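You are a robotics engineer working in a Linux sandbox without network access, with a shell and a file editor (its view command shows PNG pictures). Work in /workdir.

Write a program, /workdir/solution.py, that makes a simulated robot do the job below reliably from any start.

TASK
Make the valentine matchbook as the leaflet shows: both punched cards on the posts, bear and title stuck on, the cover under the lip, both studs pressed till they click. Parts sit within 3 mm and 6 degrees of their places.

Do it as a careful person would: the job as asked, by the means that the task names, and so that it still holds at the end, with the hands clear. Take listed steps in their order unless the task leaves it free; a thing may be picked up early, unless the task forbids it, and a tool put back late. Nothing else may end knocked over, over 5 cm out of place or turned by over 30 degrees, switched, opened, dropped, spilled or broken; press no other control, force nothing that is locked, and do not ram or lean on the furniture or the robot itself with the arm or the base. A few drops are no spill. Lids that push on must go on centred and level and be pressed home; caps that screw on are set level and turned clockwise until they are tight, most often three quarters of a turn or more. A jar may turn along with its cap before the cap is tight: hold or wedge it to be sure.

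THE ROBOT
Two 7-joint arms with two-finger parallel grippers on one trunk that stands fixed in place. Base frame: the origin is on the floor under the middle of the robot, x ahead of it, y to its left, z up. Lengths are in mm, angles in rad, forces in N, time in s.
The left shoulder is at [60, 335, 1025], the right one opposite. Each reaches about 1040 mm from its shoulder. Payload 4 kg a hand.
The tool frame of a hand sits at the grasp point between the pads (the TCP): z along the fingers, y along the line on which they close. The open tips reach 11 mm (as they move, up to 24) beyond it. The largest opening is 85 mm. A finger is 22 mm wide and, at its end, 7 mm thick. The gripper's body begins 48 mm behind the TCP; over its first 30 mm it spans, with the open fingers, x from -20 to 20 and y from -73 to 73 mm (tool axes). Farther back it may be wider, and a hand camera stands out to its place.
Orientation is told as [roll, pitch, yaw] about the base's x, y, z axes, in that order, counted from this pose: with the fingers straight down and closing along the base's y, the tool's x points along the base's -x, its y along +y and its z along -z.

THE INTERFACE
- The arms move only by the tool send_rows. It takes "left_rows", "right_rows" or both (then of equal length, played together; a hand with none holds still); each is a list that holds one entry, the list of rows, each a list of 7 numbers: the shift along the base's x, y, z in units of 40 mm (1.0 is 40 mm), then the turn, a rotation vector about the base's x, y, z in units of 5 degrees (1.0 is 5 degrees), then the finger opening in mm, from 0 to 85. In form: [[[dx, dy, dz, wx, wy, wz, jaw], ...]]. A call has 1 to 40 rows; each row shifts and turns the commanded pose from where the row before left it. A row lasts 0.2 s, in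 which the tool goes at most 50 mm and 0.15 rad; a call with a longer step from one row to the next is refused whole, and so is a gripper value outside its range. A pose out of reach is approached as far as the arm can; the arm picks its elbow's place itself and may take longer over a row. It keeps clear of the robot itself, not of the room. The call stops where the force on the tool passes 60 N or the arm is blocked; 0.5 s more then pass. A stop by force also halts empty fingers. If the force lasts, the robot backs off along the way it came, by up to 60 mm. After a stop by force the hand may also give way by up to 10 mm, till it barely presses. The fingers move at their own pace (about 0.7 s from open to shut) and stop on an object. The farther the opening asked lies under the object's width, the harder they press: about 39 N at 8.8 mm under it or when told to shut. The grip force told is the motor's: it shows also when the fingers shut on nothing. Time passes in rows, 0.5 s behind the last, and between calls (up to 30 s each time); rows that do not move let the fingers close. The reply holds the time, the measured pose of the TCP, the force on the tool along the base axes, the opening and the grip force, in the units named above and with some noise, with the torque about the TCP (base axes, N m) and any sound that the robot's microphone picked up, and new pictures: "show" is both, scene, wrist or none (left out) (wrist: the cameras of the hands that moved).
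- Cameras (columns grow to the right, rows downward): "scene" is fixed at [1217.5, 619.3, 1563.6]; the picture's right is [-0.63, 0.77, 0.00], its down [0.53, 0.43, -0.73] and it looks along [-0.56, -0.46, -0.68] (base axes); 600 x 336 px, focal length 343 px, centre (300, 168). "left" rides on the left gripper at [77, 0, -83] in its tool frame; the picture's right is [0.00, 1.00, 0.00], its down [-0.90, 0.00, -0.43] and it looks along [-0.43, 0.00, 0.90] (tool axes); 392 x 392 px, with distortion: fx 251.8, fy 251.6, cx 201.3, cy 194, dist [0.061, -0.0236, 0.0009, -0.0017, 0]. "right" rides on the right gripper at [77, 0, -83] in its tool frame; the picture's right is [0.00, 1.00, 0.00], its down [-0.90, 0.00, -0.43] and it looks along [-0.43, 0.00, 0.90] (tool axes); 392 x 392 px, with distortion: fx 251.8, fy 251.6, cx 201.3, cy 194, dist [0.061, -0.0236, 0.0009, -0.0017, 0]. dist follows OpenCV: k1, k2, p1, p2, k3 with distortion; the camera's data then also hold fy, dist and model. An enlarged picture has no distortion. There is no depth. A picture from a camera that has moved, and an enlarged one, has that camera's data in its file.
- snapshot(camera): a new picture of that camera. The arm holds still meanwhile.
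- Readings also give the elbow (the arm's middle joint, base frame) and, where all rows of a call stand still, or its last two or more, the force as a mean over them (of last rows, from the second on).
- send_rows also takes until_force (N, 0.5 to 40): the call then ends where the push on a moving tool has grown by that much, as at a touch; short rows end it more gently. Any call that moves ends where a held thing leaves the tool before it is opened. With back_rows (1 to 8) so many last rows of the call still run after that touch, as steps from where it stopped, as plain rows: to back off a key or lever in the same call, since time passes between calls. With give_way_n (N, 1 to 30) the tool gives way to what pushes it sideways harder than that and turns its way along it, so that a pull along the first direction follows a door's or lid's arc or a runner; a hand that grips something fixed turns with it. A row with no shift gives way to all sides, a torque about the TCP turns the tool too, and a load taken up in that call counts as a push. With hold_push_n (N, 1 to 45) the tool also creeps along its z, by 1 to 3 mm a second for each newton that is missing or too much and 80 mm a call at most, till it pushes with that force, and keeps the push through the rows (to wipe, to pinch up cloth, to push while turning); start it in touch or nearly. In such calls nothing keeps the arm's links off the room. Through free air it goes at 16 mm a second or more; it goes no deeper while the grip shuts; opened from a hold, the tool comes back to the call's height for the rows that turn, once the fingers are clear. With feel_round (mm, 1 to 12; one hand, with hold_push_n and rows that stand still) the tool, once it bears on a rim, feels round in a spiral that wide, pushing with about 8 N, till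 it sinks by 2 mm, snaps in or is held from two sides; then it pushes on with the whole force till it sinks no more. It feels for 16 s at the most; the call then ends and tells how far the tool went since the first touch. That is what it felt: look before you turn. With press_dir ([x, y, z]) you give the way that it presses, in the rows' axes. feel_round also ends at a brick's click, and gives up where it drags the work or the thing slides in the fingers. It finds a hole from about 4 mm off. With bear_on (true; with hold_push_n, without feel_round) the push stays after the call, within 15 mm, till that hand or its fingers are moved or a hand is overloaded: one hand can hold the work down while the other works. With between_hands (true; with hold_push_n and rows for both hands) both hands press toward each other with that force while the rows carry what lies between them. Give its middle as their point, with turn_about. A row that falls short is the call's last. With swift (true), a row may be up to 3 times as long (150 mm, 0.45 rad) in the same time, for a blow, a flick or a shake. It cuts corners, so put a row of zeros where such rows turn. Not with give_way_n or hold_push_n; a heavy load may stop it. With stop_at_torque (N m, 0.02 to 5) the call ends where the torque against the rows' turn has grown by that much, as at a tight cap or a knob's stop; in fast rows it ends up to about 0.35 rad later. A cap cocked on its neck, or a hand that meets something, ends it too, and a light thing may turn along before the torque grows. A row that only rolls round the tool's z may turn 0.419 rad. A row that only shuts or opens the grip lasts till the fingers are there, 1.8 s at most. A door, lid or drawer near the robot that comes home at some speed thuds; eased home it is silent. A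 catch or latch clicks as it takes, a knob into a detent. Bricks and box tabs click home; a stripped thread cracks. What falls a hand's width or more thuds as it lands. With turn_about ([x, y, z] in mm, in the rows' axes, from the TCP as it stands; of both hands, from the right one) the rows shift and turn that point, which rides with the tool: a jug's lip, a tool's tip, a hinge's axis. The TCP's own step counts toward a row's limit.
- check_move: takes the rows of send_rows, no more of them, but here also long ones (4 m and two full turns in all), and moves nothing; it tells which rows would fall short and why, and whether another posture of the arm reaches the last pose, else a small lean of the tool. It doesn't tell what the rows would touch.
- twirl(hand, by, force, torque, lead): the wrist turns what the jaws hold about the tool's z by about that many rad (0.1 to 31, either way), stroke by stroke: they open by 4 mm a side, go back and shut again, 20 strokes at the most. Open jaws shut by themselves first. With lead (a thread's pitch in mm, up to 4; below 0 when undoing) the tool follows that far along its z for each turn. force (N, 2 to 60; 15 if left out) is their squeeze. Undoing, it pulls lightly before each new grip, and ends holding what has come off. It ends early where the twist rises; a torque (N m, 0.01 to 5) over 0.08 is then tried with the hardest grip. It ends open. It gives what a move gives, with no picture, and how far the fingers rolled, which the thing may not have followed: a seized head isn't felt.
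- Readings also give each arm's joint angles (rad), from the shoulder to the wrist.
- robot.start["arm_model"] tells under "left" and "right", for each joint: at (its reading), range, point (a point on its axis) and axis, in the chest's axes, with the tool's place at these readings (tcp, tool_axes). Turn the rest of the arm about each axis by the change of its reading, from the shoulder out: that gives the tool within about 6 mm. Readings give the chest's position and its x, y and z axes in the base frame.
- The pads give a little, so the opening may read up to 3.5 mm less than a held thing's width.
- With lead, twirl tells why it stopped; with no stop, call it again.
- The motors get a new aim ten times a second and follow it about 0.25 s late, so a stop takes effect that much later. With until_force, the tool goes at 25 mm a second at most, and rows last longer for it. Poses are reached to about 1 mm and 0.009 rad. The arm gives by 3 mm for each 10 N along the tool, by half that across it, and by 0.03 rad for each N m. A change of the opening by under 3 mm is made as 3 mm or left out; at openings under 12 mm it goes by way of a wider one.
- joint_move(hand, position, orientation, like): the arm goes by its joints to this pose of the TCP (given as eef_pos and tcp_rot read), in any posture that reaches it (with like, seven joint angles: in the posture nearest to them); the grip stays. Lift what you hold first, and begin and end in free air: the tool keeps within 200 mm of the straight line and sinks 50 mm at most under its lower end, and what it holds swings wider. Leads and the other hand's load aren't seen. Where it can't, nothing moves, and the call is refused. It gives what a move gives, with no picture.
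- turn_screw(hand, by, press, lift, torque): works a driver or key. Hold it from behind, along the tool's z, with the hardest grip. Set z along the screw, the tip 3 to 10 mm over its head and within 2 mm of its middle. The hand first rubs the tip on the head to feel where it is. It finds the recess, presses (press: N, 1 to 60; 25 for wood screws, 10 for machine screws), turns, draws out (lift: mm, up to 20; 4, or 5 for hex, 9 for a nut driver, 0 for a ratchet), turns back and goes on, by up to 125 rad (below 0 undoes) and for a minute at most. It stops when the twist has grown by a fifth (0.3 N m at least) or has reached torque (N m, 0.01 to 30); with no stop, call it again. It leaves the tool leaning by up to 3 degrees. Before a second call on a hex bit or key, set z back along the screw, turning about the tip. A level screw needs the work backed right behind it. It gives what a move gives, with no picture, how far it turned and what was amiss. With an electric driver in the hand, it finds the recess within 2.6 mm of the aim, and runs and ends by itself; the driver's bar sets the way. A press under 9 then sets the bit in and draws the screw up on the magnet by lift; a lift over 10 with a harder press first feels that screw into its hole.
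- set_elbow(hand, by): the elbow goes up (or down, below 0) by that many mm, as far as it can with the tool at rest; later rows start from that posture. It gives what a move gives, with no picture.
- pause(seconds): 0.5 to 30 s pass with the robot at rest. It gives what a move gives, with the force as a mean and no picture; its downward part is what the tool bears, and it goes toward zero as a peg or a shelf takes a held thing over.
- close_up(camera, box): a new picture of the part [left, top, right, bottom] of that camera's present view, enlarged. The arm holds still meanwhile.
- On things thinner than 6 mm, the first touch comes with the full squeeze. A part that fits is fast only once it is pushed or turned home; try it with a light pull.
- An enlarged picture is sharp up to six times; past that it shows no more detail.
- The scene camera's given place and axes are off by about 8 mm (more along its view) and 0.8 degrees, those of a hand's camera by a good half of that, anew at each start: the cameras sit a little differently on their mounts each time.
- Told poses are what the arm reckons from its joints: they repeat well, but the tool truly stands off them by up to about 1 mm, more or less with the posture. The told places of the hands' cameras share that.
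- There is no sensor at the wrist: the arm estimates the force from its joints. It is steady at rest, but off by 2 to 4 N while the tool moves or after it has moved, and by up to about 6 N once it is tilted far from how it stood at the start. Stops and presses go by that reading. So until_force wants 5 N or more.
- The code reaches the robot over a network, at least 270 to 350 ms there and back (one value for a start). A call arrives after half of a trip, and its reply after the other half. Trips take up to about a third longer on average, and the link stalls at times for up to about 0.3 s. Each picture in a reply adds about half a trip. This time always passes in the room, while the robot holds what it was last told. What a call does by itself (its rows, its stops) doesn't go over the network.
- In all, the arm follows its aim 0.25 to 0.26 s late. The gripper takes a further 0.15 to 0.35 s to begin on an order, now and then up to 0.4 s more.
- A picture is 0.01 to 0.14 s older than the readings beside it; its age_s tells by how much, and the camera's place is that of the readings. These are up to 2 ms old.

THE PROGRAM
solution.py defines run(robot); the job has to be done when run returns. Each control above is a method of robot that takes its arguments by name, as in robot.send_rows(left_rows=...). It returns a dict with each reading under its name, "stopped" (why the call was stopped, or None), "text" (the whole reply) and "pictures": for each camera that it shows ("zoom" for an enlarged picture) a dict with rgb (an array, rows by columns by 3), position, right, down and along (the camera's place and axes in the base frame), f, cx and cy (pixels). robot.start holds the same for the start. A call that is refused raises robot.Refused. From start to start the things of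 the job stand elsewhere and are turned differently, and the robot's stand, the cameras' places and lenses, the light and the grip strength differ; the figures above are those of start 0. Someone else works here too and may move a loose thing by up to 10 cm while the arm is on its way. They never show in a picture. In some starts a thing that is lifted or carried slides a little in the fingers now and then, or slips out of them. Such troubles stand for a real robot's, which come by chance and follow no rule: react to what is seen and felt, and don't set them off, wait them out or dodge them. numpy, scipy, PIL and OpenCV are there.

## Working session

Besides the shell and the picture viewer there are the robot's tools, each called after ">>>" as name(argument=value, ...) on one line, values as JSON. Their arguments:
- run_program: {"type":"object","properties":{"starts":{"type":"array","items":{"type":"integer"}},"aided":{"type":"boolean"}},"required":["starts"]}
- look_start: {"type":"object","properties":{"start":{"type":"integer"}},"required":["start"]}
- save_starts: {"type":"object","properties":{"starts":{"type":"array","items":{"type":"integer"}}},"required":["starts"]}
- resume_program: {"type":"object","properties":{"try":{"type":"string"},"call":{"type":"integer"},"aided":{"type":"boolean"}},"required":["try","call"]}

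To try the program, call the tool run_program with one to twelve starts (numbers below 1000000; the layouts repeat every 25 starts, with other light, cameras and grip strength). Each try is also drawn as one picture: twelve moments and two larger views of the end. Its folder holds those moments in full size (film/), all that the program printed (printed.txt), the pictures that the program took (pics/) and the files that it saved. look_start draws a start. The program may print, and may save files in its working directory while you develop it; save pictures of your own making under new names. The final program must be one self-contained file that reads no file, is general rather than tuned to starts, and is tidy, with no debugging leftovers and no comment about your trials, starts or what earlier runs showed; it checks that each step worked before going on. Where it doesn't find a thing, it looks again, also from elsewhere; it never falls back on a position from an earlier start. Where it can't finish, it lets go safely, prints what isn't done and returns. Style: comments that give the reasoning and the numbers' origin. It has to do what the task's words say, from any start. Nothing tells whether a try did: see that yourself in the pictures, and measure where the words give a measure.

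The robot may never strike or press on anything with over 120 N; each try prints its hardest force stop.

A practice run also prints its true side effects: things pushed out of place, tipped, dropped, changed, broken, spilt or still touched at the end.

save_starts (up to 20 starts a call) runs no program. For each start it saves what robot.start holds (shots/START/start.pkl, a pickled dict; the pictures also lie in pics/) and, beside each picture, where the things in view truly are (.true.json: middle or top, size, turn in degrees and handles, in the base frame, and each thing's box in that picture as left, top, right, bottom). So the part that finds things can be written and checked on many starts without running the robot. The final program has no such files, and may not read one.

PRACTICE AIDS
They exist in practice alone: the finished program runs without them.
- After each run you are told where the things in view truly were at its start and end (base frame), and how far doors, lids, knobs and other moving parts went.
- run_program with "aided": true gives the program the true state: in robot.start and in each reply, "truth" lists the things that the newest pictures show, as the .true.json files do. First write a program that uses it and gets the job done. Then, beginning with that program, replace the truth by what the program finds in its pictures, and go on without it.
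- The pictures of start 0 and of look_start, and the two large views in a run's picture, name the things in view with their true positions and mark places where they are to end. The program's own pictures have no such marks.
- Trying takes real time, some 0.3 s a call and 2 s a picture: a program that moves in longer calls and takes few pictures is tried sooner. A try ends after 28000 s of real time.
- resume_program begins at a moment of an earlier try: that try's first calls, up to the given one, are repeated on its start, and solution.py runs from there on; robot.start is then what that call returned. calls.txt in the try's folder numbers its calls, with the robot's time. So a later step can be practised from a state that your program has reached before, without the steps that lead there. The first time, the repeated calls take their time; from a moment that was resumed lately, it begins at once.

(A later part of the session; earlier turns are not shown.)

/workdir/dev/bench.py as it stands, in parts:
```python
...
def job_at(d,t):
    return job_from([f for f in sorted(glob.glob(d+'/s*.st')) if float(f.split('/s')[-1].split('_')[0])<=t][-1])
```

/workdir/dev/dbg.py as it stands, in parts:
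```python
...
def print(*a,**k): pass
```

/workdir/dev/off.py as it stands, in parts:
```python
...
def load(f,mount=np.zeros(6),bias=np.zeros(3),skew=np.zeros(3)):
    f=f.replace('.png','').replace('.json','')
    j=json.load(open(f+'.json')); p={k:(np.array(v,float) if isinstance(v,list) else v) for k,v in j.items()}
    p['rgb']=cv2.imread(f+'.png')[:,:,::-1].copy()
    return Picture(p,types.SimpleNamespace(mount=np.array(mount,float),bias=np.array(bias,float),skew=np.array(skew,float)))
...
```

```bash
cd /workdir; cat dev/dbg.py; cat dev/bench.py; cat dev/lg.sh dev/sm.sh; ls runs/071_start83 | head -50; head -c 5000 runs/071_start83/printed.txt
```

```text
def _fmt(v):
    if isinstance(v, Frame): return f"<{np.round(v.origin,2).tolist()} y{v.yaw:.2f} t{np.degrees(np.arccos(min(1,abs(v.axes[2,2])))):.1f}>"
    if isinstance(v, np.ndarray): return str(np.round(v,2).tolist())
    if isinstance(v, (float,np.floating)): return f"{v:.2f}"
    return str(v)
_T=[None,None]
def log(*a):
    t=_T[0]['reply']['time_s'] if _T[0] else ''
    with open('log.txt','a') as f: f.write(f"{t} "+' '.join(_fmt(v) for v in a)+'\n')
def truth(robot,*names,r=None,cam='scene'):
    r=r or robot.snapshot(camera=cam); out=[]
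    for t in r.get('truth',[]):
        if any(n in t['name'] for n in names):
            nm=t['name'].replace('matchbook ','').replace('padded ','').replace('punched ','')
            out.append(f"{nm}:{t['now']}" if 'now' in t else f"{nm}:{[int(v) for v in t['centre']]} y{t['yaw']} t{t['tilt']}")
    log('   TRUE',' | '.join(sorted(out)))
import json as _json
def _enc(v):
    if isinstance(v,Frame): return {'F':[v.origin.tolist(),v.axes.tolist()]}
    if isinstance(v,np.ndarray): return {'A':v.tolist()}
    return v
def _dec(v):
    if isinstance(v,dict) and 'F' in v: return Frame(v['F'][0],np.array(v['F'][1]))
    if isinstance(v,dict) and 'A' in v: return np.array(v['A'])
    return v
def _pack(v):
    if isinstance(v,Frame): return ('#F',v.origin,v.axes)
    if isinstance(v,Arm): return ('#A',v.side)
    if isinstance(v,Picture): return ('#P',{k:_pack(x) for k,x in vars(v).items() if k!='rgb'})
    if isinstance(v,dict): return {k:_pack(x) for k,x in v.items()}
    if isinstance(v,(list,tuple)): return type(v)(_pack(x) for x in v)
    return v
def _unpack(v,j):
    if isinstance(v,tuple) and v and isinstance(v[0],str) and v[0][:1]=='#':
        if v[0]=='#F': return Frame(v[1],v[2])
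        if v[0]=='#A': return getattr(j,v[1])
        p=Picture.__new__(Picture); p.__dict__.update(_unpack(v[1],j)); p.rgb=p.data['rgb'].astype(np.float32); return p
    if isinstance(v,dict): return {k:_unpack(x,j) for k,x in v.items()}
    if isinstance(v,(list,tuple)): return type(v)(_unpack(x,j) for x in v)
    return v
def checkpoint(j,name):
    import pickle,zlib
    t=j.shared['reply']['time_s']; name=short(name)
    st={'name':name,'time':t,'job':_pack({k:v for k,v in vars(j).items() if k not in('shared','left','right','parts')}),
        'parts':[_pack({k:getattr(p,k) for k in('frame','face','lost')}) for p in j.parts],
        **{a.side:_pack({k:v for k,v in vars(a).items() if k not in('robot','shared','lens','home')}) for a in(j.left,j.right)},
        'start':{k:_T[1][k] for k in('arm_model','chest position')},'lens':{a.side:{k:v for k,v in a.lens.items() if k!='rgb'} for a in(j.left,j.right)}}
    open(f's{t:06.1f}_{name}.st','wb').write(zlib.compress(pickle.dumps(st)))
    if name!='trouble': log('CHECKPOINT',name)
    if name=='bear': truth(j.left.robot,'punched','bear',cam='right')
    if name=='title': truth(j.left.robot,'title','press stud',cam='right'); hinges(j.left.robot,'end'); log('DONE')
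def state():
    import pickle,zlib,base64
    return pickle.loads(zlib.decompress(base64.b64decode(STATE)))
def restore(robot,cls,st):
    if not robot.start.get('pictures'): robot.start['pictures']={}
    for s in('left','right'): robot.start['pictures'][s]=dict(st['lens'][s],rgb=np.zeros((392,392,3),np.uint8))
    robot.start.update(st.get('start',{})); j=cls(robot); _T[0]=j.shared
    j.__dict__.update(_unpack(st['job'],j))
    for a in(j.left,j.right): a.__dict__.update(_unpack(st[a.side],j))
    for p,d in zip(j.parts,st['parts']): p.__dict__.update(_unpack(d,j))
    return j
def hinges(robot,tag=''):
    r=robot.snapshot(camera='scene'); T={t['name']:t for t in r.get('truth',[])}
    for c in('left','right'):
        if not all('matchbook wrap '+n in T for n in('spine','front cover','foot fold','lip')):
            T.update({t['name']:t for t in robot.snapshot(camera=c).get('truth',[])})
    g=lambda n:T.get('matchbook wrap '+n,{}).get('now'); w=T.get('matchbook wrap',{})
    log(f"   HINGE {tag} spine {g('spine')} cover {g('front cover')} foot {g('foot fold')} lip {g('lip')} | {w.get('centre')} y{w.get('yaw')} t{w.get('tilt')}")
def log_reply(arm,reply):
    extra=[l for l in reply['text'].split('\n') if l and not l.startswith(('time_s','left_','right_','chest','left joints allow','right joints allow')) and 'stops so far' not in l]
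    q=np.degrees(arm.reading('joint angles')); lim=np.array([175,126,175,145,175,117,175])
    if (np.abs(q)>lim-8).any() or q[3]<12: extra.append('NEAR LIMIT')
    if extra: log('   REPLY',arm.side,' / '.join(extra)[:330],'q',np.degrees(arm.reading('joint angles')).round(),'tool',arm.tool.origin)

NAMES=['setup','parts','parked','blue','pink','bear','folded','stud1','stud2','title']
def short(name):
    return next((n for n,k in zip(NAMES,['finding the wrap','finding the parts','standing','blue','pink','bear','folding','first stud','second stud','title']) if k in name),name)
def where():
    import traceback,sys
    return '>'.join(f'{f.name}:{f.lineno}' for f in traceback.extract_tb(sys.exc_info()[2]))[-200:]
def run(robot):
    _T[1]=robot.start
    try: job(robot)
    except Exception as e: log('CRASH',where(),repr(e))
_K=[0]
def keep(tag,picture,**kw):
    import pickle; _K[0]+=1; t=_T[0]['reply']['time_s']
    pickle.dump((picture.data,picture.arm.mount,picture.arm.bias,picture.arm.skew,{k:_enc(v) for k,v in kw.items()}),open(f'k{t:06.1f}_{tag}.pkl','wb'))
VERBOSE=False
def print(*a,**k): pass
exec(open('/workdir/dev/off.py').read())
import pickle,zlib
def job_from(f):
    st=pickle.loads(zlib.decompress(open(f,'rb').read()))
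    r={'pictures':{'left':{},'right':{}}}
    for s in('left','right'): r.update({s+'_eef_pos':np.zeros(3),s+'_tcp_rot':np.zeros(3)})
    return restore(types.SimpleNamespace(start=r),Matchbook,st)
def cases(pattern):
    "run dir, time, part name, true centre, yaw, tile files, found files"
    for d in sorted(glob.glob('/workdir/runs/'+pattern)):
        L=open(d+'/log.txt').read().split('\n'); tiles=sorted(glob.glob(d+'/k*_tile.pkl')); T=[float(f.split('/k')[-1].split('_')[0]) for f in tiles]
        for i,l in enumerate(L):
            m=re.match(r'([\d.]+) spotted (blue card|pink card|bear|title)',l)
            if not m: continue
            t=float(m.group(1)); k=T.index(t)
            tr=next((x for x in (re.search(m.group(2)+r' ?(?:sticker)?:(\[.*?\]) y(\S+) t(\d+)',q) for q in L[i:i+14]) if x),None)
            if not tr: continue
            sts=[f for f in sorted(glob.glob(d+'/s*.st')) if float(f.split('/s')[-1].split('_')[0])<=t]
            fo=[f for f in sorted(glob.glob(d+'/k*_found.pkl')) if t<float(f.split('/k')[-1].split('_')[0])<t+18]
            yield d,t,m.group(2),np.array(eval(tr.group(1)),float),float(tr.group(2)),tiles[k-3:k+1],fo,sts[-1]
def zoom_at(d,t,j,side='right'):
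    Z=[float(c.split()[1]) for c in open(d+'/calls.txt') if 'close_up' in c]
    F=sorted(glob.glob(d+'/pics/*_zoom.png'),key=lambda f:int(f.split('/')[-1].split('_')[0])); a=getattr(j,side)
    return load(F[sum(z<=t for z in Z)],a.mount,a.bias,a.skew)
def pics(d,kind,t,n=1,side='right',j=None):
    "the last n pictures of this kind up to time t"
    C=[c.split() for c in open(d+'/calls.txt') if 'close_up' in c or 'snapshot' in c]
    F=sorted([f for f in glob.glob(d+'/pics/*.png') if not f.split('/')[-1].startswith('000_')],key=lambda f:int(f.split('/')[-1].split('_')[0]))
    assert len(F)==len(C),(len(F),len(C))
    a=getattr(j,side)
    return [load(f,a.mount,a.bias,a.skew) for f in [f for f,c in zip(F,C) if float(c[1])<=t+.7 and f.endswith(f'_{kind}.png')][-n:]]
def job_at(d,t):
    return job_from([f for f in sorted(glob.glob(d+'/s*.st')) if float(f.split('/s')[-1].split('_')[0])<=t][-1])
#!/bin/bash
# lg.sh run start [from-checkpoint] [exclude-regex]
sed -n "/${3:-CHECKPOINT setup}/,\$p" /workdir/runs/$1_start$2/log.txt | grep -v -E "^[0-9.]+ rest |rated|NEAR|unwound${4:+|$4}" | python3 -c "
import sys
for l in sys.stdin:
    l=l.rstrip()
    print(l[:12]+' CRASH '+l[-260:] if 'CRASH' in l else l[:190])"
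#!/bin/bash
# sm.sh run [extra-regex]: troubles and outcome of each start
for d in /workdir/runs/$1_start*; do echo "== $(basename $d)"; grep -A1 -E 'TROUBLE' $d/log.txt | grep -v '^--' | cut -c1-260; grep -E "CRASH" $d/log.txt | python3 -c "
import sys
for l in sys.stdin: print('CRASH',l.strip()[-230:])"; [ -n "$2" ] && grep -E "$2" $d/log.txt | cut -c1-200; grep -E 'DONE' $d/log.txt; done; true
calls.txt
film
film.png
k0118.3_found.pkl
k0121.5_found.pkl
k0126.5_found.pkl
k0129.8_found.pkl
log.txt
pics
printed.txt
s0113.4_setup.st
s0129.8_parts.st
s0293.8_trouble.st
s0312.9_trouble.st
s0358.8_trouble.st
s0377.8_trouble.st
s0499.0_trouble.st
s0534.5_trouble.st
s0566.2_trouble.st
solution.py
```

```bash
cd /workdir; head -60 runs/071_start83/log.txt | cut -c1-220; cat runs/071_start83/printed.txt | head -40 | cut -c1-400; cat dev/off.py
```

```text
4.7 unwound left [17.0, 23.0, 36.0, 78.0, -11.0, 89.0, -106.0] [488.1, 382.3, 1066.2]
8.3 unwound left [3.0, 23.0, 17.0, 79.0, -3.0, 88.0, -54.0] [480.5, 395.8, 1044.2]
11.9 unwound left [-10.0, 24.0, -3.0, 79.0, 4.0, 87.0, -2.0] [477.7, 407.8, 1035.3]
15.4 unwound left [-25.0, 24.0, -24.0, 79.0, 12.0, 86.0, 49.0] [478.8, 418.2, 1039.8]
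18.6 unwound left [-39.0, 20.0, -39.0, 76.0, 13.0, 88.0, 91.0] [480.1, 420.6, 1100.2]
23.4 unwound right [-39.0, 20.0, -39.0, 76.0, 12.0, 88.0, 91.0] [480.3, -420.2, 1100.3]
26.7 wrap coarse <[638.34, 8.54, 769.0] y-0.21 t0.0> 0.87 0.87
29.8 view right -10 <[642.02, 13.08, 758.98] y-0.28 t0.5> 1.00
38.7 view right -270 <[644.18, 29.26, 760.81] y-0.41 t0.6> 1.00
43.3 view right -180 <[639.3, 26.65, 758.44] y-0.08 t0.6> 1.00
48.0 view right -90 <[634.52, 20.11, 758.47] y-0.08 t0.4> 0.74
48.0 mount [3.29, 0.93, -14.86, 0.0, 0.55, 0.41] <[638.6, 20.88, 773.24] y-0.46 t0.0> rms 0.13
63.6 felt <[638.6, 20.88, 773.24] y-0.46 t0.0> 769.13 [-0.5, -0.4, 5.8]
65.1 mount [3.21, -0.2, -10.95, 0.01, 0.57, 0.36] <[638.99, 21.43, 769.15] y-0.41 t0.0> rms 0.13
69.8 rest right [-52.0, 28.0, -67.0, 76.0, 26.0, 91.0, 79.0]
74.8 view left 10 <[638.72, 15.89, 769.5] y-0.17 t0.5> 1.00
83.8 view left 270 <[638.71, 21.89, 768.78] y-0.30 t0.3> 0.88
88.3 view left 180 <[643.18, 21.05, 770.76] y-0.10 t0.5> 1.00
93.1 view left 90 <[642.65, 17.0, 769.88] y-0.19 t0.5> 0.56
93.1 mount [0.6, 1.54, 1.68, -0.15, 0.4, 0.19] <[641.1, 19.09, 768.71] y-0.25 t0.0> rms 0.14
106.3 felt <[641.1, 19.09, 768.71] y-0.25 t0.0> 769.54 [0.9, -5.6, 6.4]
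107.7 mount [0.58, 1.77, 0.87, -0.16, 0.4, 0.19] <[640.94, 19.14, 769.54] y-0.24 t0.0> rms 0.13
113.4 rest left [-52.0, 30.0, -70.0, 76.0, 28.0, 93.0, 76.0]
113.4 CHECKPOINT setup
118.3 found title <[-55.79, -265.2, 3.3] y0.04 t0.0> [0.0, 0.0, -0.0] 0.92 0.96
118.3    TRUE title sticker:[580, -245, 771] y180.0 t0
121.5 card <[-0.17, 0.1, -0.32] y-0.95 t0.8> [0.81, -0.12, -0.95] 1.00
121.5 found pink card <[38.82, -244.91, 1.88] y2.05 t0.8> [0.81, -0.12, 0.0] 0.89 0.96
121.5    TRUE pink card:[675, -225, 771] y-178.0 t0
126.5 found bear <[-60.59, 168.62, 4.18] y0.66 t0.0> [0.0, 0.0, -0.0] 0.89 0.87
126.5    TRUE bear sticker:[580, 188, 771] y180.0 t0
129.8 card <[-0.11, -0.11, 0.23] y0.90 t0.2> [0.06, -0.15, 0.9] 1.00
129.8 found blue card <[34.88, 185.89, 2.43] y-2.10 t0.2> [0.06, -0.15, 0.0] 0.87 0.97
129.8    TRUE blue card:[675, 205, 771] y178.0 t0
129.8 CHECKPOINT parts
139.3 strays [103.34, 92.62, -2.0] [92.68, -248.66, -2.0] [-72.44, -269.02, -2.0]
149.7 stud [110.43, 94.31, -9.4] [0.0, -0.0, -1.0] error 0.25 ground -15.70
149.7 plan right [42.12, -42.73, -135.41] [-30.0, 0.21, -90.41] [-68.0, -70.0, -4.02]
154.5 see stud [1.42, 2.3, -0.0] [0.0, -0.0, -0.0] 0.32
186.7 rest right [-52.0, 28.0, -66.0, 76.0, 25.0, 91.0, 79.0]
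191.3 stud [-67.83, -70.38, -0.1] [0.01, -1.0, 0.0] error 0.26 ground -8.10
191.3 plan right [60.0, 0.46, -89.56] [-28.92, 7.97, -105.41] [-75.0, -160.0, 5.5]
195.4 see stud [-1.32, 2.8, -0.0] [0.0, 0.0, -0.89] 0.24
210.7    TRUE red press stud:[556, -165, 783] y40.0 t1
210.7 holder <[-75.21, -159.89, -3.75] y-5.75 t0.0> 0.65
221.3 in holder 3.03 [-1.8, -0.6, 5.3]
226.8    TRUE red press stud:[562, -141, 775] y40.0 t0
231.3 rest right [28.0, 22.0, 61.0, 79.0, 161.0, -90.0, -59.0]
235.2 unwound right [6.0, 23.0, 27.0, 79.0, 114.0, -32.0, -6.0] [794.2, -384.0, 1219.0]
239.2 unwound right [-17.0, 24.0, -8.0, 80.0, 67.0, 26.0, 47.0] [760.1, -577.9, 1210.8]
243.3 unwound right [-39.0, 20.0, -39.0, 77.0, 12.0, 87.0, 91.0] [479.7, -419.9, 1100.5]
251.8 rest right [-41.0, 21.0, -42.0, 77.0, 14.0, 88.0, 90.0]
255.6 stud [-75.08, -161.44, 12.93] [-0.0, 0.0, 1.0] error 0.16 ground 0.93
260.2 rest right [-40.0, 20.0, -41.0, 77.0, 13.0, 87.0, 91.0]
267.2 strays [92.47, -248.07, -2.0] [-70.15, -267.93, -2.0]
277.8 stud [90.91, -245.11, 4.79] [-0.0, -0.0, 1.0] error 0.32 ground -7.21
277.8 plan right [36.0, -0.26, -90.41] [36.0, -0.26, -90.41] [-75.0, -205.0, 5.5]
281.3 see stud [-1.83, 1.82, -0.0] [-0.0, 0.0, 0.0] 0.09
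288.6 no grip 0.00 21.70
291.1 TROUBLE the right hand did not get a grip
import glob,json,re,os,types
for _f in sorted(glob.glob('/workdir/src/*.py')): exec(compile(open(_f).read(),_f,'exec'))
exec(open('/workdir/dev/dbg.py').read()); del print
def log(*a): print(*[_fmt(v) for v in a])
def load(f,mount=np.zeros(6),bias=np.zeros(3),skew=np.zeros(3)):
    f=f.replace('.png','').replace('.json','')
    j=json.load(open(f+'.json')); p={k:(np.array(v,float) if isinstance(v,list) else v) for k,v in j.items()}
    p['rgb']=cv2.imread(f+'.png')[:,:,::-1].copy()
    return Picture(p,types.SimpleNamespace(mount=np.array(mount,float),bias=np.array(bias,float),skew=np.array(skew,float)))
def ortho(p,frame,hx,hy,step):
    g=plane_grid(frame,hx,hy,step)
    return np.nan_to_num(np.stack([p.sample(p.rgb[...,k],g) for k in range(3)],-1)).astype(np.uint8)
def save(f,im): cv2.imwrite(f,np.ascontiguousarray(np.asarray(im)[:,:,::-1]))
def mounts(d):
    return [np.array(eval(re.search(r'mount (\[.*?\])',l).group(1))) for l in open(d+'/log.txt') if ' mount ' in l]
def draw(p,pts,col=(0,255,0),im=None,k=2):
    im=cv2.resize(p.rgb.astype(np.uint8),None,fx=k,fy=k,interpolation=cv2.INTER_CUBIC) if im is None else im
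    for u in p.pixels(np.atleast_2d(pts)): cv2.circle(im,(int((u[0]*k-.5)*16),int((u[1]*k-.5)*16)),16,col,-1,cv2.LINE_AA,4)
    return im
def kept(f):
    import pickle; d,m,b,sk,kw=pickle.load(open(f,'rb'))
    return Picture(d,types.SimpleNamespace(mount=m,bias=b,skew=sk)),{k:_dec(v) for k,v in kw.items()}
def fake(board,cls=None):
    r={'pictures':{'left':{},'right':{}}}
    for s in('left','right'): r.update({s+'_eef_pos':np.zeros(3),s+'_tcp_rot':np.zeros(3)})
    j=(cls or Studs)(types.SimpleNamespace(start=r)); j.board=j.book=Frame(board); return j
```

```bash
cd /workdir; for d in runs/071_start* runs/06[4-7]_start*; do echo "$d $(grep -E ' mount ' $d/log.txt | cut -d' ' -f3-16 | tr '\n' '|' | cut -c1-250)"; done
```

```text
runs/071_start75 [0.98, -1.41, -3.49, 0.19, 0.3, 0.23] <[639.69, -30.42, 769.04] y0.17 t0.0> rms 0.12|[0.97, -1.6, -2.82, 0.19, 0.31, 0.22] <[639.75, -30.32, 768.33] y0.18 t0.0> rms 0.12|[-3.03, 5.55, -10.8, -0.01, -0.37, 0.08] <[640.11, -29.61, 769.48] y0.26 t0.0> r
runs/071_start76 [-3.49, 2.29, 8.66, 0.29, -0.0, 0.09] <[639.59, -29.99, 769.43] y0.03 t0.0> rms 0.11|[-3.5, 2.12, 9.42, 0.31, 0.0, 0.08] <[639.67, -29.91, 768.65] y0.04 t0.0> rms 0.11|[7.39, -2.66, 8.14, -0.16, -0.45, -0.11] <[639.11, -29.95, 770.15] y-0.10 t0.0> rm
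runs/071_start77 [-2.7, -3.92, 11.26, 0.05, -0.25, 0.11] <[689.89, -30.52, 768.16] y0.12 t0.0> rms 0.12|[-2.69, -3.84, 10.89, 0.04, -0.25, 0.11] <[689.85, -30.56, 768.54] y0.12 t0.0> rms 0.12|[0.4, -3.08, 2.11, -0.32, 0.01, -0.37] <[691.33, -32.52, 768.3] y-0.31 t0.0
runs/071_start78 [1.73, -3.05, 4.1, -0.28, -0.38, -0.15] <[689.32, 20.12, 768.75] y0.10 t0.0> rms 0.12|[1.73, -3.05, 4.13, -0.28, -0.38, -0.15] <[689.32, 20.12, 768.72] y0.10 t0.0> rms 0.12|[-3.51, -3.07, 5.37, -0.13, 0.52, 0.47] <[689.65, 18.94, 769.38] y-0.06 t0.0>
runs/071_start79 [2.6, -3.69, 2.1, 0.14, 0.09, 0.16] <[690.57, -80.07, 768.59] y-0.05 t0.0> rms 0.26|[2.59, -3.81, 2.53, 0.14, 0.09, 0.15] <[690.61, -80.01, 768.13] y-0.04 t0.0> rms 0.26|[0.52, 0.39, -7.61, -0.38, 0.03, -0.02] <[690.75, -79.41, 770.73] y-0.20 t0.0> r
runs/071_start80 [-4.14, -0.37, -4.07, 0.39, 0.1, 0.25] <[639.93, -79.88, 768.47] y0.38 t0.0> rms 0.16|[-4.14, -0.35, -4.13, 0.39, 0.1, 0.25] <[639.92, -79.89, 768.53] y0.38 t0.0> rms 0.16|[-1.78, -0.59, 9.11, 0.15, 0.34, 0.06] <[640.19, -79.68, 769.8] y0.06 t0.0> rm
runs/071_start81 [-3.3, -2.41, -3.88, 0.21, -0.14, 0.23] <[690.24, -30.77, 769.39] y0.05 t0.0> rms 0.15|[-3.32, -2.59, -3.26, 0.21, -0.14, 0.22] <[690.3, -30.68, 768.74] y0.06 t0.0> rms 0.15|[2.67, 1.56, 5.64, 0.03, 0.34, -0.1] <[689.45, -31.14, 768.64] y-0.23 t0.0> 
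runs/071_start82 [0.23, 1.53, -0.93, 0.09, 0.11, 0.05] <[690.58, -80.04, 769.22] y-0.32 t0.0> rms 0.13|[0.23, 1.56, -1.04, 0.09, 0.11, 0.05] <[690.57, -80.05, 769.34] y-0.32 t0.0> rms 0.13|[2.85, -2.38, -1.77, 0.54, 0.17, 0.21] <[689.41, -80.43, 769.13] y-0.28 t0.0> 
runs/071_start83 [3.29, 0.93, -14.86, 0.0, 0.55, 0.41] <[638.6, 20.88, 773.24] y-0.46 t0.0> rms 0.13|[3.21, -0.2, -10.95, 0.01, 0.57, 0.36] <[638.99, 21.43, 769.15] y-0.41 t0.0> rms 0.13|[0.6, 1.54, 1.68, -0.15, 0.4, 0.19] <[641.1, 19.09, 768.71] y-0.25 t0.0> rms 0.1
runs/071_start84 [-0.79, 6.46, -6.58, -0.13, -0.18, -0.0] <[690.24, -30.85, 769.68] y0.26 t0.0> rms 0.13|[-0.8, 6.17, -5.59, -0.13, -0.17, -0.01] <[690.34, -30.71, 768.63] y0.26 t0.0> rms 0.14|[-1.09, 2.34, -0.66, 0.25, 0.26, 0.39] <[690.45, -30.05, 768.67] y0.06 t0.
runs/071_start85 [-0.4, -0.67, 3.59, -0.44, -0.08, 0.01] <[639.68, -30.1, 768.29] y0.19 t0.0> rms 0.14|[-0.39, -0.54, 3.16, -0.44, -0.08, 0.01] <[639.63, -30.16, 768.74] y0.19 t0.0> rms 0.14|[2.56, 2.3, 6.86, 0.02, 0.03, -0.04] <[639.34, -30.56, 769.72] y-0.31 t0.0> 
runs/071_start86 [-0.64, 0.04, 1.98, 0.25, 0.29, -0.19] <[689.72, -80.45, 768.72] y-0.24 t0.0> rms 0.12|[-0.64, 0.01, 2.07, 0.25, 0.29, -0.19] <[689.73, -80.43, 768.62] y-0.24 t0.0> rms 0.12|[-0.38, 2.55, 9.23, 0.28, 0.07, 0.26] <[689.65, -80.75, 769.24] y-0.16 t0.0>
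runs/064_start62 
runs/065_start62 
runs/066_start62 [-1.67, 3.45, -4.27, 0.51, 0.11, 0.12] <[690.29, -30.41, 768.92] y-0.03 t0.0> rms 0.14|[-1.67, 3.48, -4.37, 0.51, 0.11, 0.12] <[690.28, -30.42, 769.03] y-0.03 t0.0> rms 0.14|[-0.56, -6.26, -3.42, -0.51, 0.3, -0.17] <[689.52, -30.28, 768.73] y0.16 t0.
runs/066_start63 [-2.61, 1.13, -2.79, 0.2, 0.06, 0.36] <[640.33, -30.24, 768.96] y0.03 t0.0> rms 0.20|[-2.62, 1.04, -2.49, 0.2, 0.06, 0.36] <[640.36, -30.2, 768.64] y0.03 t0.0> rms 0.20|[0.54, 0.05, -0.2, -0.14, -0.36, -0.07] <[640.17, -31.7, 768.19] y-0.27 t0.0> rms
runs/066_start64 [3.53, 3.31, 3.17, -0.2, 0.32, 0.25] <[689.9, -131.6, 769.16] y-0.04 t0.0> rms 0.13|[3.52, 3.07, 3.97, -0.2, 0.33, 0.24] <[689.98, -131.49, 768.32] y-0.04 t0.0> rms 0.13|[2.21, 1.76, 8.72, 0.01, -0.01, 0.66] <[690.77, -129.88, 770.49] y0.08 t0.0> rms
runs/066_start66 [-1.16, -4.42, -3.43, 0.13, -0.09, -0.2] <[590.14, -29.8, 766.55] y0.24 t0.0> rms 0.15|[-1.13, -4.04, -4.73, 0.13, -0.1, -0.18] <[590.01, -29.98, 767.92] y0.22 t0.0> rms 0.15|[0.45, 7.0, 3.56, -0.24, -0.39, -0.05] <[590.4, -30.76, 769.62] y0.14 t0.0>
runs/066_start67 [-1.88, -4.34, 1.74, 0.12, -0.21, 0.25] <[639.02, -30.89, 769.41] y0.10 t0.0> rms 0.13|[-1.9, -4.66, 2.85, 0.12, -0.2, 0.24] <[639.13, -30.73, 768.24] y0.12 t0.0> rms 0.13|[2.91, 0.26, -10.49, 0.42, 0.04, 0.04] <[639.58, -30.25, 769.07] y-0.19 t0.0> 
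runs/066_start68 [-3.95, 2.05, 4.81, -0.42, 0.07, 0.04] <[639.73, 19.93, 768.83] y0.11 t0.0> rms 0.17|[-3.95, 2.1, 4.62, -0.42, 0.07, 0.04] <[639.72, 19.91, 769.03] y0.11 t0.0> rms 0.18|[-1.75, -3.93, -1.49, 0.28, -0.14, -0.36] <[640.2, 20.34, 768.85] y0.05 t0.0> rms
runs/066_start69 [-0.19, -1.33, -4.28, -0.24, -0.33, 0.15] <[689.41, 70.21, 767.66] y0.34 t0.0> rms 0.12|[-0.16, -0.96, -5.47, -0.24, -0.33, 0.17] <[689.27, 70.04, 768.93] y0.32 t0.0> rms 0.12|[-1.23, 3.84, -0.1, -0.11, 0.19, 0.19] <[690.39, 68.87, 769.41] y-0.11 t0.
runs/066_start70 [0.1, 1.9, 5.74, -0.3, 0.12, -0.16] <[690.69, -30.62, 768.58] y-0.36 t0.0> rms 0.18|[0.1, 1.97, 5.4, -0.31, 0.12, -0.16] <[690.66, -30.65, 768.93] y-0.37 t0.0> rms 0.18|[5.49, 1.24, 6.52, -0.24, -0.42, 0.03] <[690.94, -31.07, 768.74] y-0.12 t0.0> rms
runs/067_start62 [-1.28, 3.45, -4.01, 0.51, 0.05, 0.08] <[690.02, -30.5, 768.85] y-0.02 t0.0> rms 0.15|[-1.28, 3.45, -4.01, 0.51, 0.05, 0.08] <[690.02, -30.5, 768.85] y-0.02 t0.0> rms 0.15|[-0.47, -5.91, -4.37, -0.5, 0.28, -0.08] <[689.07, -29.84, 769.56] y0.08 t0.0>
runs/067_start63 [-2.79, 1.27, -2.69, 0.23, 0.09, 0.35] <[640.49, -30.27, 769.06] y0.05 t0.0> rms 0.18|[-2.8, 1.15, -2.27, 0.23, 0.09, 0.34] <[640.53, -30.21, 768.62] y0.06 t0.0> rms 0.18|[0.43, 0.06, -0.67, -0.13, -0.33, -0.11] <[639.35, -30.18, 768.6] y-0.18 t0.0> 
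runs/067_start64 [3.64, 3.51, 2.65, -0.21, 0.28, 0.33] <[689.76, -131.58, 769.58] y-0.12 t0.0> rms 0.12|[3.63, 3.25, 3.55, -0.21, 0.29, 0.32] <[689.86, -131.46, 768.64] y-0.11 t0.0> rms 0.13|[2.02, 1.6, 9.06, 0.03, 0.0, 0.64] <[690.28, -130.01, 769.86] y0.07 t0.0> rm
runs/067_start66 [-1.46, -4.39, -3.56, 0.14, -0.05, -0.2] <[590.01, -29.55, 766.47] y0.26 t0.0> rms 0.15|[-1.43, -3.94, -5.13, 0.14, -0.06, -0.18] <[589.85, -29.76, 768.11] y0.24 t0.0> rms 0.15|[0.38, 6.83, 4.19, -0.2, -0.41, 0.02] <[590.71, -30.83, 768.73] y0.02 t0.
runs/067_start67 [-1.96, -4.39, 1.86, 0.14, -0.21, 0.24] <[639.0, -30.74, 769.22] y0.12 t0.0> rms 0.13|[-1.97, -4.61, 2.62, 0.14, -0.21, 0.24] <[639.07, -30.64, 768.43] y0.13 t0.0> rms 0.13|[2.79, 0.45, -10.74, 0.43, 0.06, 0.05] <[639.63, -30.39, 769.38] y-0.18 t0.0>
runs/067_start70 [0.13, 1.84, 4.18, -0.39, 0.11, -0.21] <[690.48, -30.72, 770.21] y-0.32 t0.0> rms 0.20|[0.11, 1.46, 5.47, -0.39, 0.12, -0.22] <[690.61, -30.54, 768.85] y-0.31 t0.0> rms 0.20|[5.43, 1.08, 7.35, -0.2, -0.42, 0.04] <[691.14, -30.66, 768.1] y-0.09 t0.0> 
```

```bash
cd /workdir; cat > /tmp/t1.py <<'E'
exec(open('/workdir/dev/bench.py').read())
np.set_printoptions(precision=2,suppress=True,linewidth=200)
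for d in ['runs/071_start83','runs/071_start75','runs/066_start66']:
    j=job_at('/workdir/'+d,140)
    print(d,j.right.skew,j.left.skew,j.left.bias)
    print(np.array(j.right.skews).T); print(np.array(j.left.skews).T)
    print({k:v for k,v in j.right.lens.items() if k!='rgb'})
E
python3 /tmp/t1.py; head -30 runs/071_start83/calls.txt | cut -c1-200; ls runs/071_start83/pics | head -30; cat runs/071_start83/pics/00[2-5]*.json
```

```text
runs/071_start83 [-0.08  0.65 -6.22] [ 0.17 -0.86  0.12] [-1.96  2.29 -0.38]
[[ 3.43  2.38  0.09 -0.24 -0.08  0.03 -0.4  -0.09 -0.24]
 [ 0.11  0.44  4.57  0.65  0.13  0.93  0.67  0.25  0.79]
 [-5.22 -5.73 -5.13 -6.25 -6.01 -6.22 -6.35 -6.25 -6.42]]
[[ 0.2  -0.13  0.14  0.42]
 [-0.95 -0.97 -0.76 -0.58]
 [ 0.35 -0.06  0.02  0.23]]
{'position': array([ 364.8, -133.6, 1158.4]), 'right': array([-0.,  1.,  0.]), 'down': array([0.9 , 0.  , 0.43]), 'along': array([ 0.43,  0.  , -0.9 ]), 'f': 251.8, 'cx': 201.3, 'cy': 194.0, 'fy': 251.6, 'dist': array([ 0.06, -0.02,  0.  , -0.  ,  0.  ]), 'model': 'radial', 'age_s': 0.087}
runs/071_start75 [ 1.13 -0.17 -0.32] [-0.05  0.31 -4.59] [-0.51 -0.67 -0.32]
[[ 1.14  1.23  1.33  1.12  0.94  1.13  0.69  1.22  0.59]
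 [-0.58 -0.31  0.04 -0.06 -0.17 -0.27  0.24 -0.3  -0.12]
 [-0.47 -0.37 -0.01 -0.28 -0.51 -0.28 -0.32 -0.22 -1.26]]
[[ 0.46 -0.29 -0.24  0.15]
 [ 0.21 -2.18  0.4   0.67]
 [-4.67 -4.23 -4.75 -4.51]]
{'position': array([ 345.3, -185. , 1181.8]), 'right': array([0., 1., 0.]), 'down': array([ 0.9 , -0.  ,  0.43]), 'along': array([ 0.43,  0.  , -0.9 ]), 'f': 251.8, 'cx': 201.3, 'cy': 194.0, 'fy': 251.6, 'dist': array([ 0.06, -0.02,  0.  , -0.  ,  0.  ]), 'model': 'radial', 'age_s': 0.043}
runs/066_start66 [-0.44 -1.   -0.41] [ 0.81  0.97 -0.62] [-0.54  0.83 -0.91]
[[-0.38 -0.48 -0.44 -0.33 -0.66 -0.55 -0.74 -0.37 -0.36]
 [-1.28 -0.74 -0.89 -0.89 -1.   -0.96 -1.   -1.15 -1.2 ]
 [-0.38 -0.41 -0.01 -0.52 -0.21 -0.65 -0.42 -0.39 -0.55]]
[[-1.34  0.61  3.17  1.02]
 [ 1.11  3.08  0.82 -1.16]
 [-1.15 -0.97  0.38 -0.27]]
{'position': array([ 410.8, -240.8, 1109.5]), 'right': array([-0.,  1.,  0.]), 'down': array([ 0.9 , -0.  ,  0.43]), 'along': array([ 0.43,  0.  , -0.9 ]), 'f': 251.8, 'cx': 201.3, 'cy': 194.0, 'fy': 251.6, 'dist': array([ 0.06, -0.02,  0.  , -0.  ,  0.  ]), 'model': 'radial', 'age_s': 0.019}
1 1.1 s send_rows
2 4.7 s joint_move
3 8.3 s joint_move
4 11.9 s joint_move
5 15.4 s joint_move
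6 18.6 s joint_move
7 19.8 s send_rows
8 23.4 s joint_move
9 26.7 s send_rows
10 27.0 s snapshot
11 29.8 s send_rows
12 30.1 s close_up
13 38.7 s send_rows
14 39.1 s close_up
15 43.3 s send_rows
16 43.6 s close_up
17 48.0 s send_rows
18 48.3 s close_up
19 50.9 s send_rows
20 52.7 s send_rows
21 54.5 s send_rows
22 56.4 s send_rows
23 58.2 s send_rows
24 60.0 s send_rows
25 61.8 s send_rows
26 63.6 s send_rows
27 65.1 s send_rows
28 69.8 s send_rows
29 74.8 s send_rows
30 75.2 s close_up
000_left.json
000_left.png
000_right.json
000_right.png
000_scene.json
000_scene.png
013_right.json
013_right.png
016_zoom.json
016_zoom.png
019_zoom.json
019_zoom.png
021_zoom.json
021_zoom.png
024_zoom.json
024_zoom.png
040_zoom.json
040_zoom.png
043_zoom.json
043_zoom.png
045_zoom.json
045_zoom.png
048_zoom.json
048_zoom.png
061_zoom.json
061_zoom.png
062_right.json
062_right.png
065_zoom.json
065_zoom.pngcat: 'runs/071_start83/pics/00[2-5]*.json': No such file or directory
```

```bash
cd /workdir; cat > /tmp/t1.py <<'E'
exec(open('/workdir/dev/bench.py').read())
np.set_printoptions(precision=2,suppress=True,linewidth=200)
for d in sorted(glob.glob('/workdir/runs/071_start*'))+sorted(glob.glob('/workdir/runs/066_start*')):
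    j=job_at(d,140)
    F=sorted([f for f in glob.glob(d+'/pics/*_zoom.json') ],key=lambda f:int(f.split('/')[-1].split('_')[0]))
    R=[load(f).told.axes for f in F[:12]]
    out=[]
    for S,Rs in((j.right.skews[1:9],R[:4]+R[8:12]),(j.left.skews[:4],R[4:8])):
        if len(S)!=len(Rs): continue
        A=np.vstack([np.c_[np.eye(3),r] for r in Rs]); y=np.concatenate(S)
        x=np.linalg.lstsq(A,y,rcond=None)[0]
        out.append(f"b{x[:3]} t{x[3:]} res {np.abs(A@x-y).mean():.2f} {np.abs(A@x-y).max():.2f}")
    print(d[-11:],*out)
E
python3 /tmp/t1.py; cat runs/071_start83/pics/016_zoom.json; sed -n 1,30p start0/pics/000_right.json
```

```text
071_start75 b[ 1.12 -0.16 -0.27] t[-0.14  0.15  0.17] res 0.17 0.83 b[-1.03  0.11  0.93] t[-0.14 -0.92  5.63] res 0.09 0.20
071_start76 b[ 0.14 -1.4  -1.21] t[ 0.04  0.41 -0.65] res 0.16 0.36 b[ 0.7   1.3  -0.52] t[-0.03  0.41 -0.85] res 0.09 0.24
071_start77 b[-0.31 -1.16 -0.71] t[ 0.04  0.21 -0.1 ] res 0.14 0.35 b[0.16 0.97 0.89] t[-0.06 -0.2   0.75] res 0.09 0.20
071_start78 b[-0.45  1.04 -0.86] t[-0.03  0.31 -0.11] res 0.16 0.54 b[ 0.28 -0.91  0.43] t[-0.06 -0.02  0.24] res 0.09 0.17
071_start79 b[-0.79  0.26 -0.74] t[ 0.11  0.14 -0.43] res 0.17 0.38 b[ 0.58 -0.74  0.29] t[-0.19 -0.15  0.07] res 0.24 0.49
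071_start80 b[-0.84  0.77 -0.27] t[-0.04  0.13  0.26] res 0.11 0.32 b[ 0.62 -0.92 -0.32] t[-0.07  0.23 -0.43] res 0.10 0.23
071_start81 b[-0.85 -1.36 -0.44] t[0.03 0.01 0.07] res 0.16 0.49 b[0.7  1.04 0.9 ] t[ 0.18 -0.21  0.76] res 0.07 0.21
071_start82 b[-0.18  1.53 -1.06] t[ 0.07  0.24 -0.69] res 0.16 0.62 b[-0.23 -1.24  1.66] t[ 0.2  -0.35  1.44] res 0.08 0.16
071_start83 b[-0.06  0.8  -0.3 ] t[0.03 0.14 5.98] res 0.12 0.42 b[ 0.11 -0.81  0.36] t[-0.19  0.03  0.26] res 0.10 0.21
071_start84 b[ 0.87 -1.16 -0.49] t[ 0.03 -1.24  0.13] res 0.12 0.45 b[-0.75  1.15  0.88] t[-0.   -0.37  0.7 ] res 0.07 0.16
071_start85 b[-1.16 -0.6   0.19] t[ 0.1  -0.02  0.54] res 0.15 0.41 b[0.83 0.24 0.53] t[ 0.03 -0.04  0.52] res 0.13 0.40
071_start86 b[-1.11 -0.6  -0.56] t[ 0.04  0.   -0.21] res 0.16 0.57 b[0.83 0.42 0.64] t[ 0.   -0.01  0.64] res 0.06 0.13
066_start62 b[-0.75 -0.45 -0.32] t[0.1  0.2  0.09] res 0.13 0.52 b[0.94 0.32 0.15] t[ 0.01 -0.06  0.05] res 0.13 0.35
066_start63 b[-0.91 -0.62 -0.5 ] t[-0.02  0.17  0.07] res 0.14 0.45 b[ 1.34  0.5  -0.76] t[-0.04  0.5  -0.8 ] res 0.19 0.44
066_start64 b[ 1.01 -0.55 -0.58] t[ 0.01  0.23 -0.19] res 0.18 0.43 b[-0.68  0.63 -0.28] t[-0.1   0.29 -0.37] res 0.15 0.58
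066_start66 b[-0.45 -0.92 -0.48] t[ 0.06  0.11 -0.08] res 0.12 0.35 b[0.57 1.19 1.07] t[ 0.07 -2.65  0.83] res 0.15 0.33
066_start67 b[ 0.85 -0.54 -0.99] t[-0.02  0.29 -0.57] res 0.12 0.45 b[-0.71  0.75  0.07] t[0.06 0.07 1.5 ] res 0.12 0.22
066_start68 b[ 1.22 -0.48 -0.39] t[0.   0.17 0.11] res 0.11 0.38 b[-1.26  0.34  1.23] t[-0.04 -0.23  0.97] res 0.16 0.57
066_start69 b[-0.28 -0.91 -0.71] t[ 0.23  0.15 -0.35] res 0.20 0.60 b[-0.    1.22  2.07] t[ 0.04 -0.32  1.87] res 0.13 0.29
066_start70 b[ 0.05 -1.25 -0.93] t[-0.24  0.2  -0.46] res 0.18 0.56 b[0.01 1.19 0.35] t[-0.01  0.12  0.28] res 0.12 0.36
{"position": [555.6, -36.3, 1029.7], "right": [0.1735, 0.9848, 0.0006], "down": [0.8899, -0.157, 0.4282], "along": [0.4218, -0.0738, -0.9037], "f": 394.4, "cx": 158.1, "cy": 259.7, "age_s": 0.077}{"position": [325.2, -224.5, 1183.8], "right": [0.0013, 1.0, 0.0019], "down": [0.9023, -0.002, 0.4313], "along": [0.4313, 0.0012, -0.9023], "f": 251.8, "cx": 201.3, "cy": 194.0, "fy": 251.6, "dist": [0.061, -0.0236, 0.0009, -0.0017, 0], "model": "radial", "age_s": 0.025}
```

```bash
cd /workdir; cat > /tmp/t1.py <<'E'
exec(open('/workdir/dev/bench.py').read())
np.set_printoptions(precision=2,suppress=True,linewidth=250)
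for d in sorted(glob.glob('/workdir/runs/071_start*')):
    j=job_at(d,1400)
    S=np.array(j.right.skews); r=np.linalg.norm(S-np.median(S,0),axis=1)
    print(d[-8:],len(S),np.std(S,0),np.percentile(r,[50,90,100]), np.flatnonzero(r>0.8))
    S=np.array(j.left.skews); print('    L',(S-np.median(S,0))[4:].round(1).tolist())
E
python3 /tmp/t1.py; grep -n "skew" src/*.py dev/*.py | cut -c1-170
```

```text
_start75 105 [0.2  0.21 0.23] [0.33 0.54 0.98] [8]
    L [[-0.7, 0.6, -0.3], [-1.0, 0.2, 0.0], [-0.6, 0.3, -0.2], [-0.8, 0.3, -0.1], [-0.8, 0.3, -0.7], [0.2, -1.1, 0.8], [0.0, -0.8, 0.4], [-0.0, -1.0, 0.3], [0.1, -0.8, 0.5], [0.2, -0.8, 0.5], [0.1, -0.8, 0.9], [0.3, -1.0, 0.6], [0.3, -0.6, 0.3]]
_start76 56 [0.17 0.22 0.22] [0.33 0.52 0.67] []
    L [[-0.1, -0.2, 0.1], [0.1, -0.2, -0.3], [-0.3, -0.2, -0.1], [-0.2, -0.3, 0.0], [0.4, 0.1, -0.4], [-0.1, 0.1, 0.1], [0.0, 0.0, -0.5]]
_start77 63 [0.25 0.23 0.18] [0.34 0.53 1.08] [39 40]
    L [[-0.1, -0.2, -0.1], [0.0, -0.0, 0.0], [-0.1, 0.1, -0.0], [0.1, 0.3, -0.1], [0.4, 0.0, 0.2], [-0.0, 0.2, -0.2], [0.3, 0.1, -0.6], [0.0, 0.1, 0.1], [-0.1, -0.3, 0.1], [0.1, 0.0, 0.1], [-0.4, -0.6, 0.5], [0.1, 0.0, -0.0], [-0.5, -0.2, 0.1], [-0.2, -0.1, -0.4], [-0.1, 0.3, 0.1]]
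_start78 98 [0.21 0.23 0.24] [0.33 0.59 0.93] [ 8 68]
    L [[0.1, -0.4, 0.2], [-0.0, -0.3, 0.2], [0.2, -0.0, 0.0], [-0.1, -0.2, 0.1], [0.2, -0.0, 0.0], [-0.3, 0.0, 0.4], [0.1, 0.3, -0.2], [0.3, 0.4, -0.1], [-0.1, 0.3, -0.2], [-0.0, 0.1, -0.2], [-0.2, -0.1, -0.2], [-0.1, 0.0, 0.0], [-0.3, 0.1, -0.2]]
_start79 64 [0.25 0.26 0.24] [0.39 0.59 1.  ] [36]
    L [[0.2, 0.1, -0.1], [-0.4, -0.1, 0.0]]
_start80 88 [0.2  0.24 0.21] [0.35 0.55 0.78] []
    L [[-0.1, 0.0, 0.0], [0.3, 0.2, -0.2], [-0.1, -0.1, 0.1]]
_start81 56 [0.17 0.24 0.22] [0.31 0.53 0.84] [51]
    L [[0.1, 0.2, -0.1], [-0.0, 0.1, -0.0], [0.3, 0.0, 0.2], [-0.3, -0.2, 0.2], [-0.1, -0.1, 0.0], [0.0, 0.1, 0.0], [0.1, 0.0, -0.0]]
_start82 61 [0.19 0.22 0.28] [0.39 0.56 0.89] [6]
    L [[-0.0, 0.3, -0.2], [-0.0, -0.2, 0.1], [-0.3, 0.0, -0.1], [0.0, 0.0, 0.0], [0.0, -0.1, -0.1], [0.0, 0.0, -0.1], [0.0, -0.1, 0.0], [-0.4, -0.3, 0.2]]
_start83 56 [1.61 1.75 0.72] [2.37 4.14 5.83] [ 0  2  3  4  5  6  7  8  9 11 12 13 14 15 16 17 18 19 22 23 24 26 27 28 30 31 32 34 35 37 38 39 40 41 42 43 44 45 46 47 48 50 52 53 55]
    L []
_start84 64 [0.63 0.52 0.42] [0.79 1.52 1.82] [ 0  1  2  3  5  6  7  8  9 10 13 14 15 18 19 21 22 23 24 26 27 29 31 33 34 43 49 50 58]
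    L [[0.0, -0.2, 0.2], [0.0, 0.2, 0.1], [0.4, 0.1, 0.0], [-0.3, 0.0, 0.1], [-0.1, -0.1, -0.1], [0.0, 0.0, 0.0], [-0.5, -0.1, 0.0]]
_start85 56 [0.2  0.18 0.2 ] [0.3  0.47 0.67] []
    L [[0.0, 0.1, 0.2], [0.4, 0.0, 0.1], [-0.1, 0.0, 0.1], [0.1, -0.3, -0.0], [-0.1, 0.1, -0.0], [-0.4, 0.0, 0.0], [0.2, -0.1, -0.1]]
_start86 61 [0.25 0.2  0.23] [0.34 0.56 0.8 ] [19]
    L [[-0.0, -0.2, 0.1], [-0.0, -0.1, -0.1]]
src/a_base.py:133:        self.told = Frame(data["position"] - arm.skew, Rotation.from_matrix(axes).as_matrix())
src/a_base.py:281:        self.mount, self.bias, self.skew, self.skews = np.zeros(6), np.zeros(3), np.zeros(3), []
src/a_base.py:457:        self.skews.append(data["position"] + self.bias - self.tool(CAMERA))
src/a_base.py:458:        self.skew = np.median(self.skews, axis=0)
src/a_base.py:468:        view = Picture(dict(self.lens, position=tool(CAMERA) - self.bias + self.skew,
src/d_parts.py:374:        for _ in range(4):                  # the cover goes along with the finger, and each millimetre skews its spine by 8 degrees
dev/bench.py:24:    return load(F[sum(z<=t for z in Z)],a.mount,a.bias,a.skew)
dev/bench.py:31:    return [load(f,a.mount,a.bias,a.skew) for f in [f for f,c in zip(F,C) if float(c[1])<=t+.7 and f.endswith(f'_{kind}.png')][-n:]]
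dev/dbg.py:91:    pickle.dump((picture.data,picture.arm.mount,picture.arm.bias,picture.arm.skew,{k:_enc(v) for k,v in kw.items()}),open(f'k{t:06.1f}_{tag}.pkl','wb'))
dev/off.py:5:def load(f,mount=np.zeros(6),bias=np.zeros(3),skew=np.zeros(3)):
dev/off.py:9:    return Picture(p,types.SimpleNamespace(mount=np.array(mount,float),bias=np.array(bias,float),skew=np.array(skew,float)))
dev/off.py:22:    return Picture(d,types.SimpleNamespace(mount=m,bias=b,skew=sk)),{k:_dec(v) for k,v in kw.items()}
dev/t_hole.py:7:        data,mount,bias,skew,kw=pickle.load(open(f,'rb'))
dev/t_hole.py:8:        p=Picture(data,types.SimpleNamespace(mount=mount,bias=bias,skew=skew))
dev/t_hunt.py:17:            P[m.group(2)].face=(load(f,a['mount'],a['bias'],a['skew']),board.moved(eval(m.group(3)),float(m.group(4))*UP))
dev/t_stud.py:13:                yield d[-10:],float(m.group(1)),j,j.board(np.array(eval(m.group(2)))),np.array(eval(m.group(3))),[load(f,a.mount,a.bias,a.skew) for f in 
```

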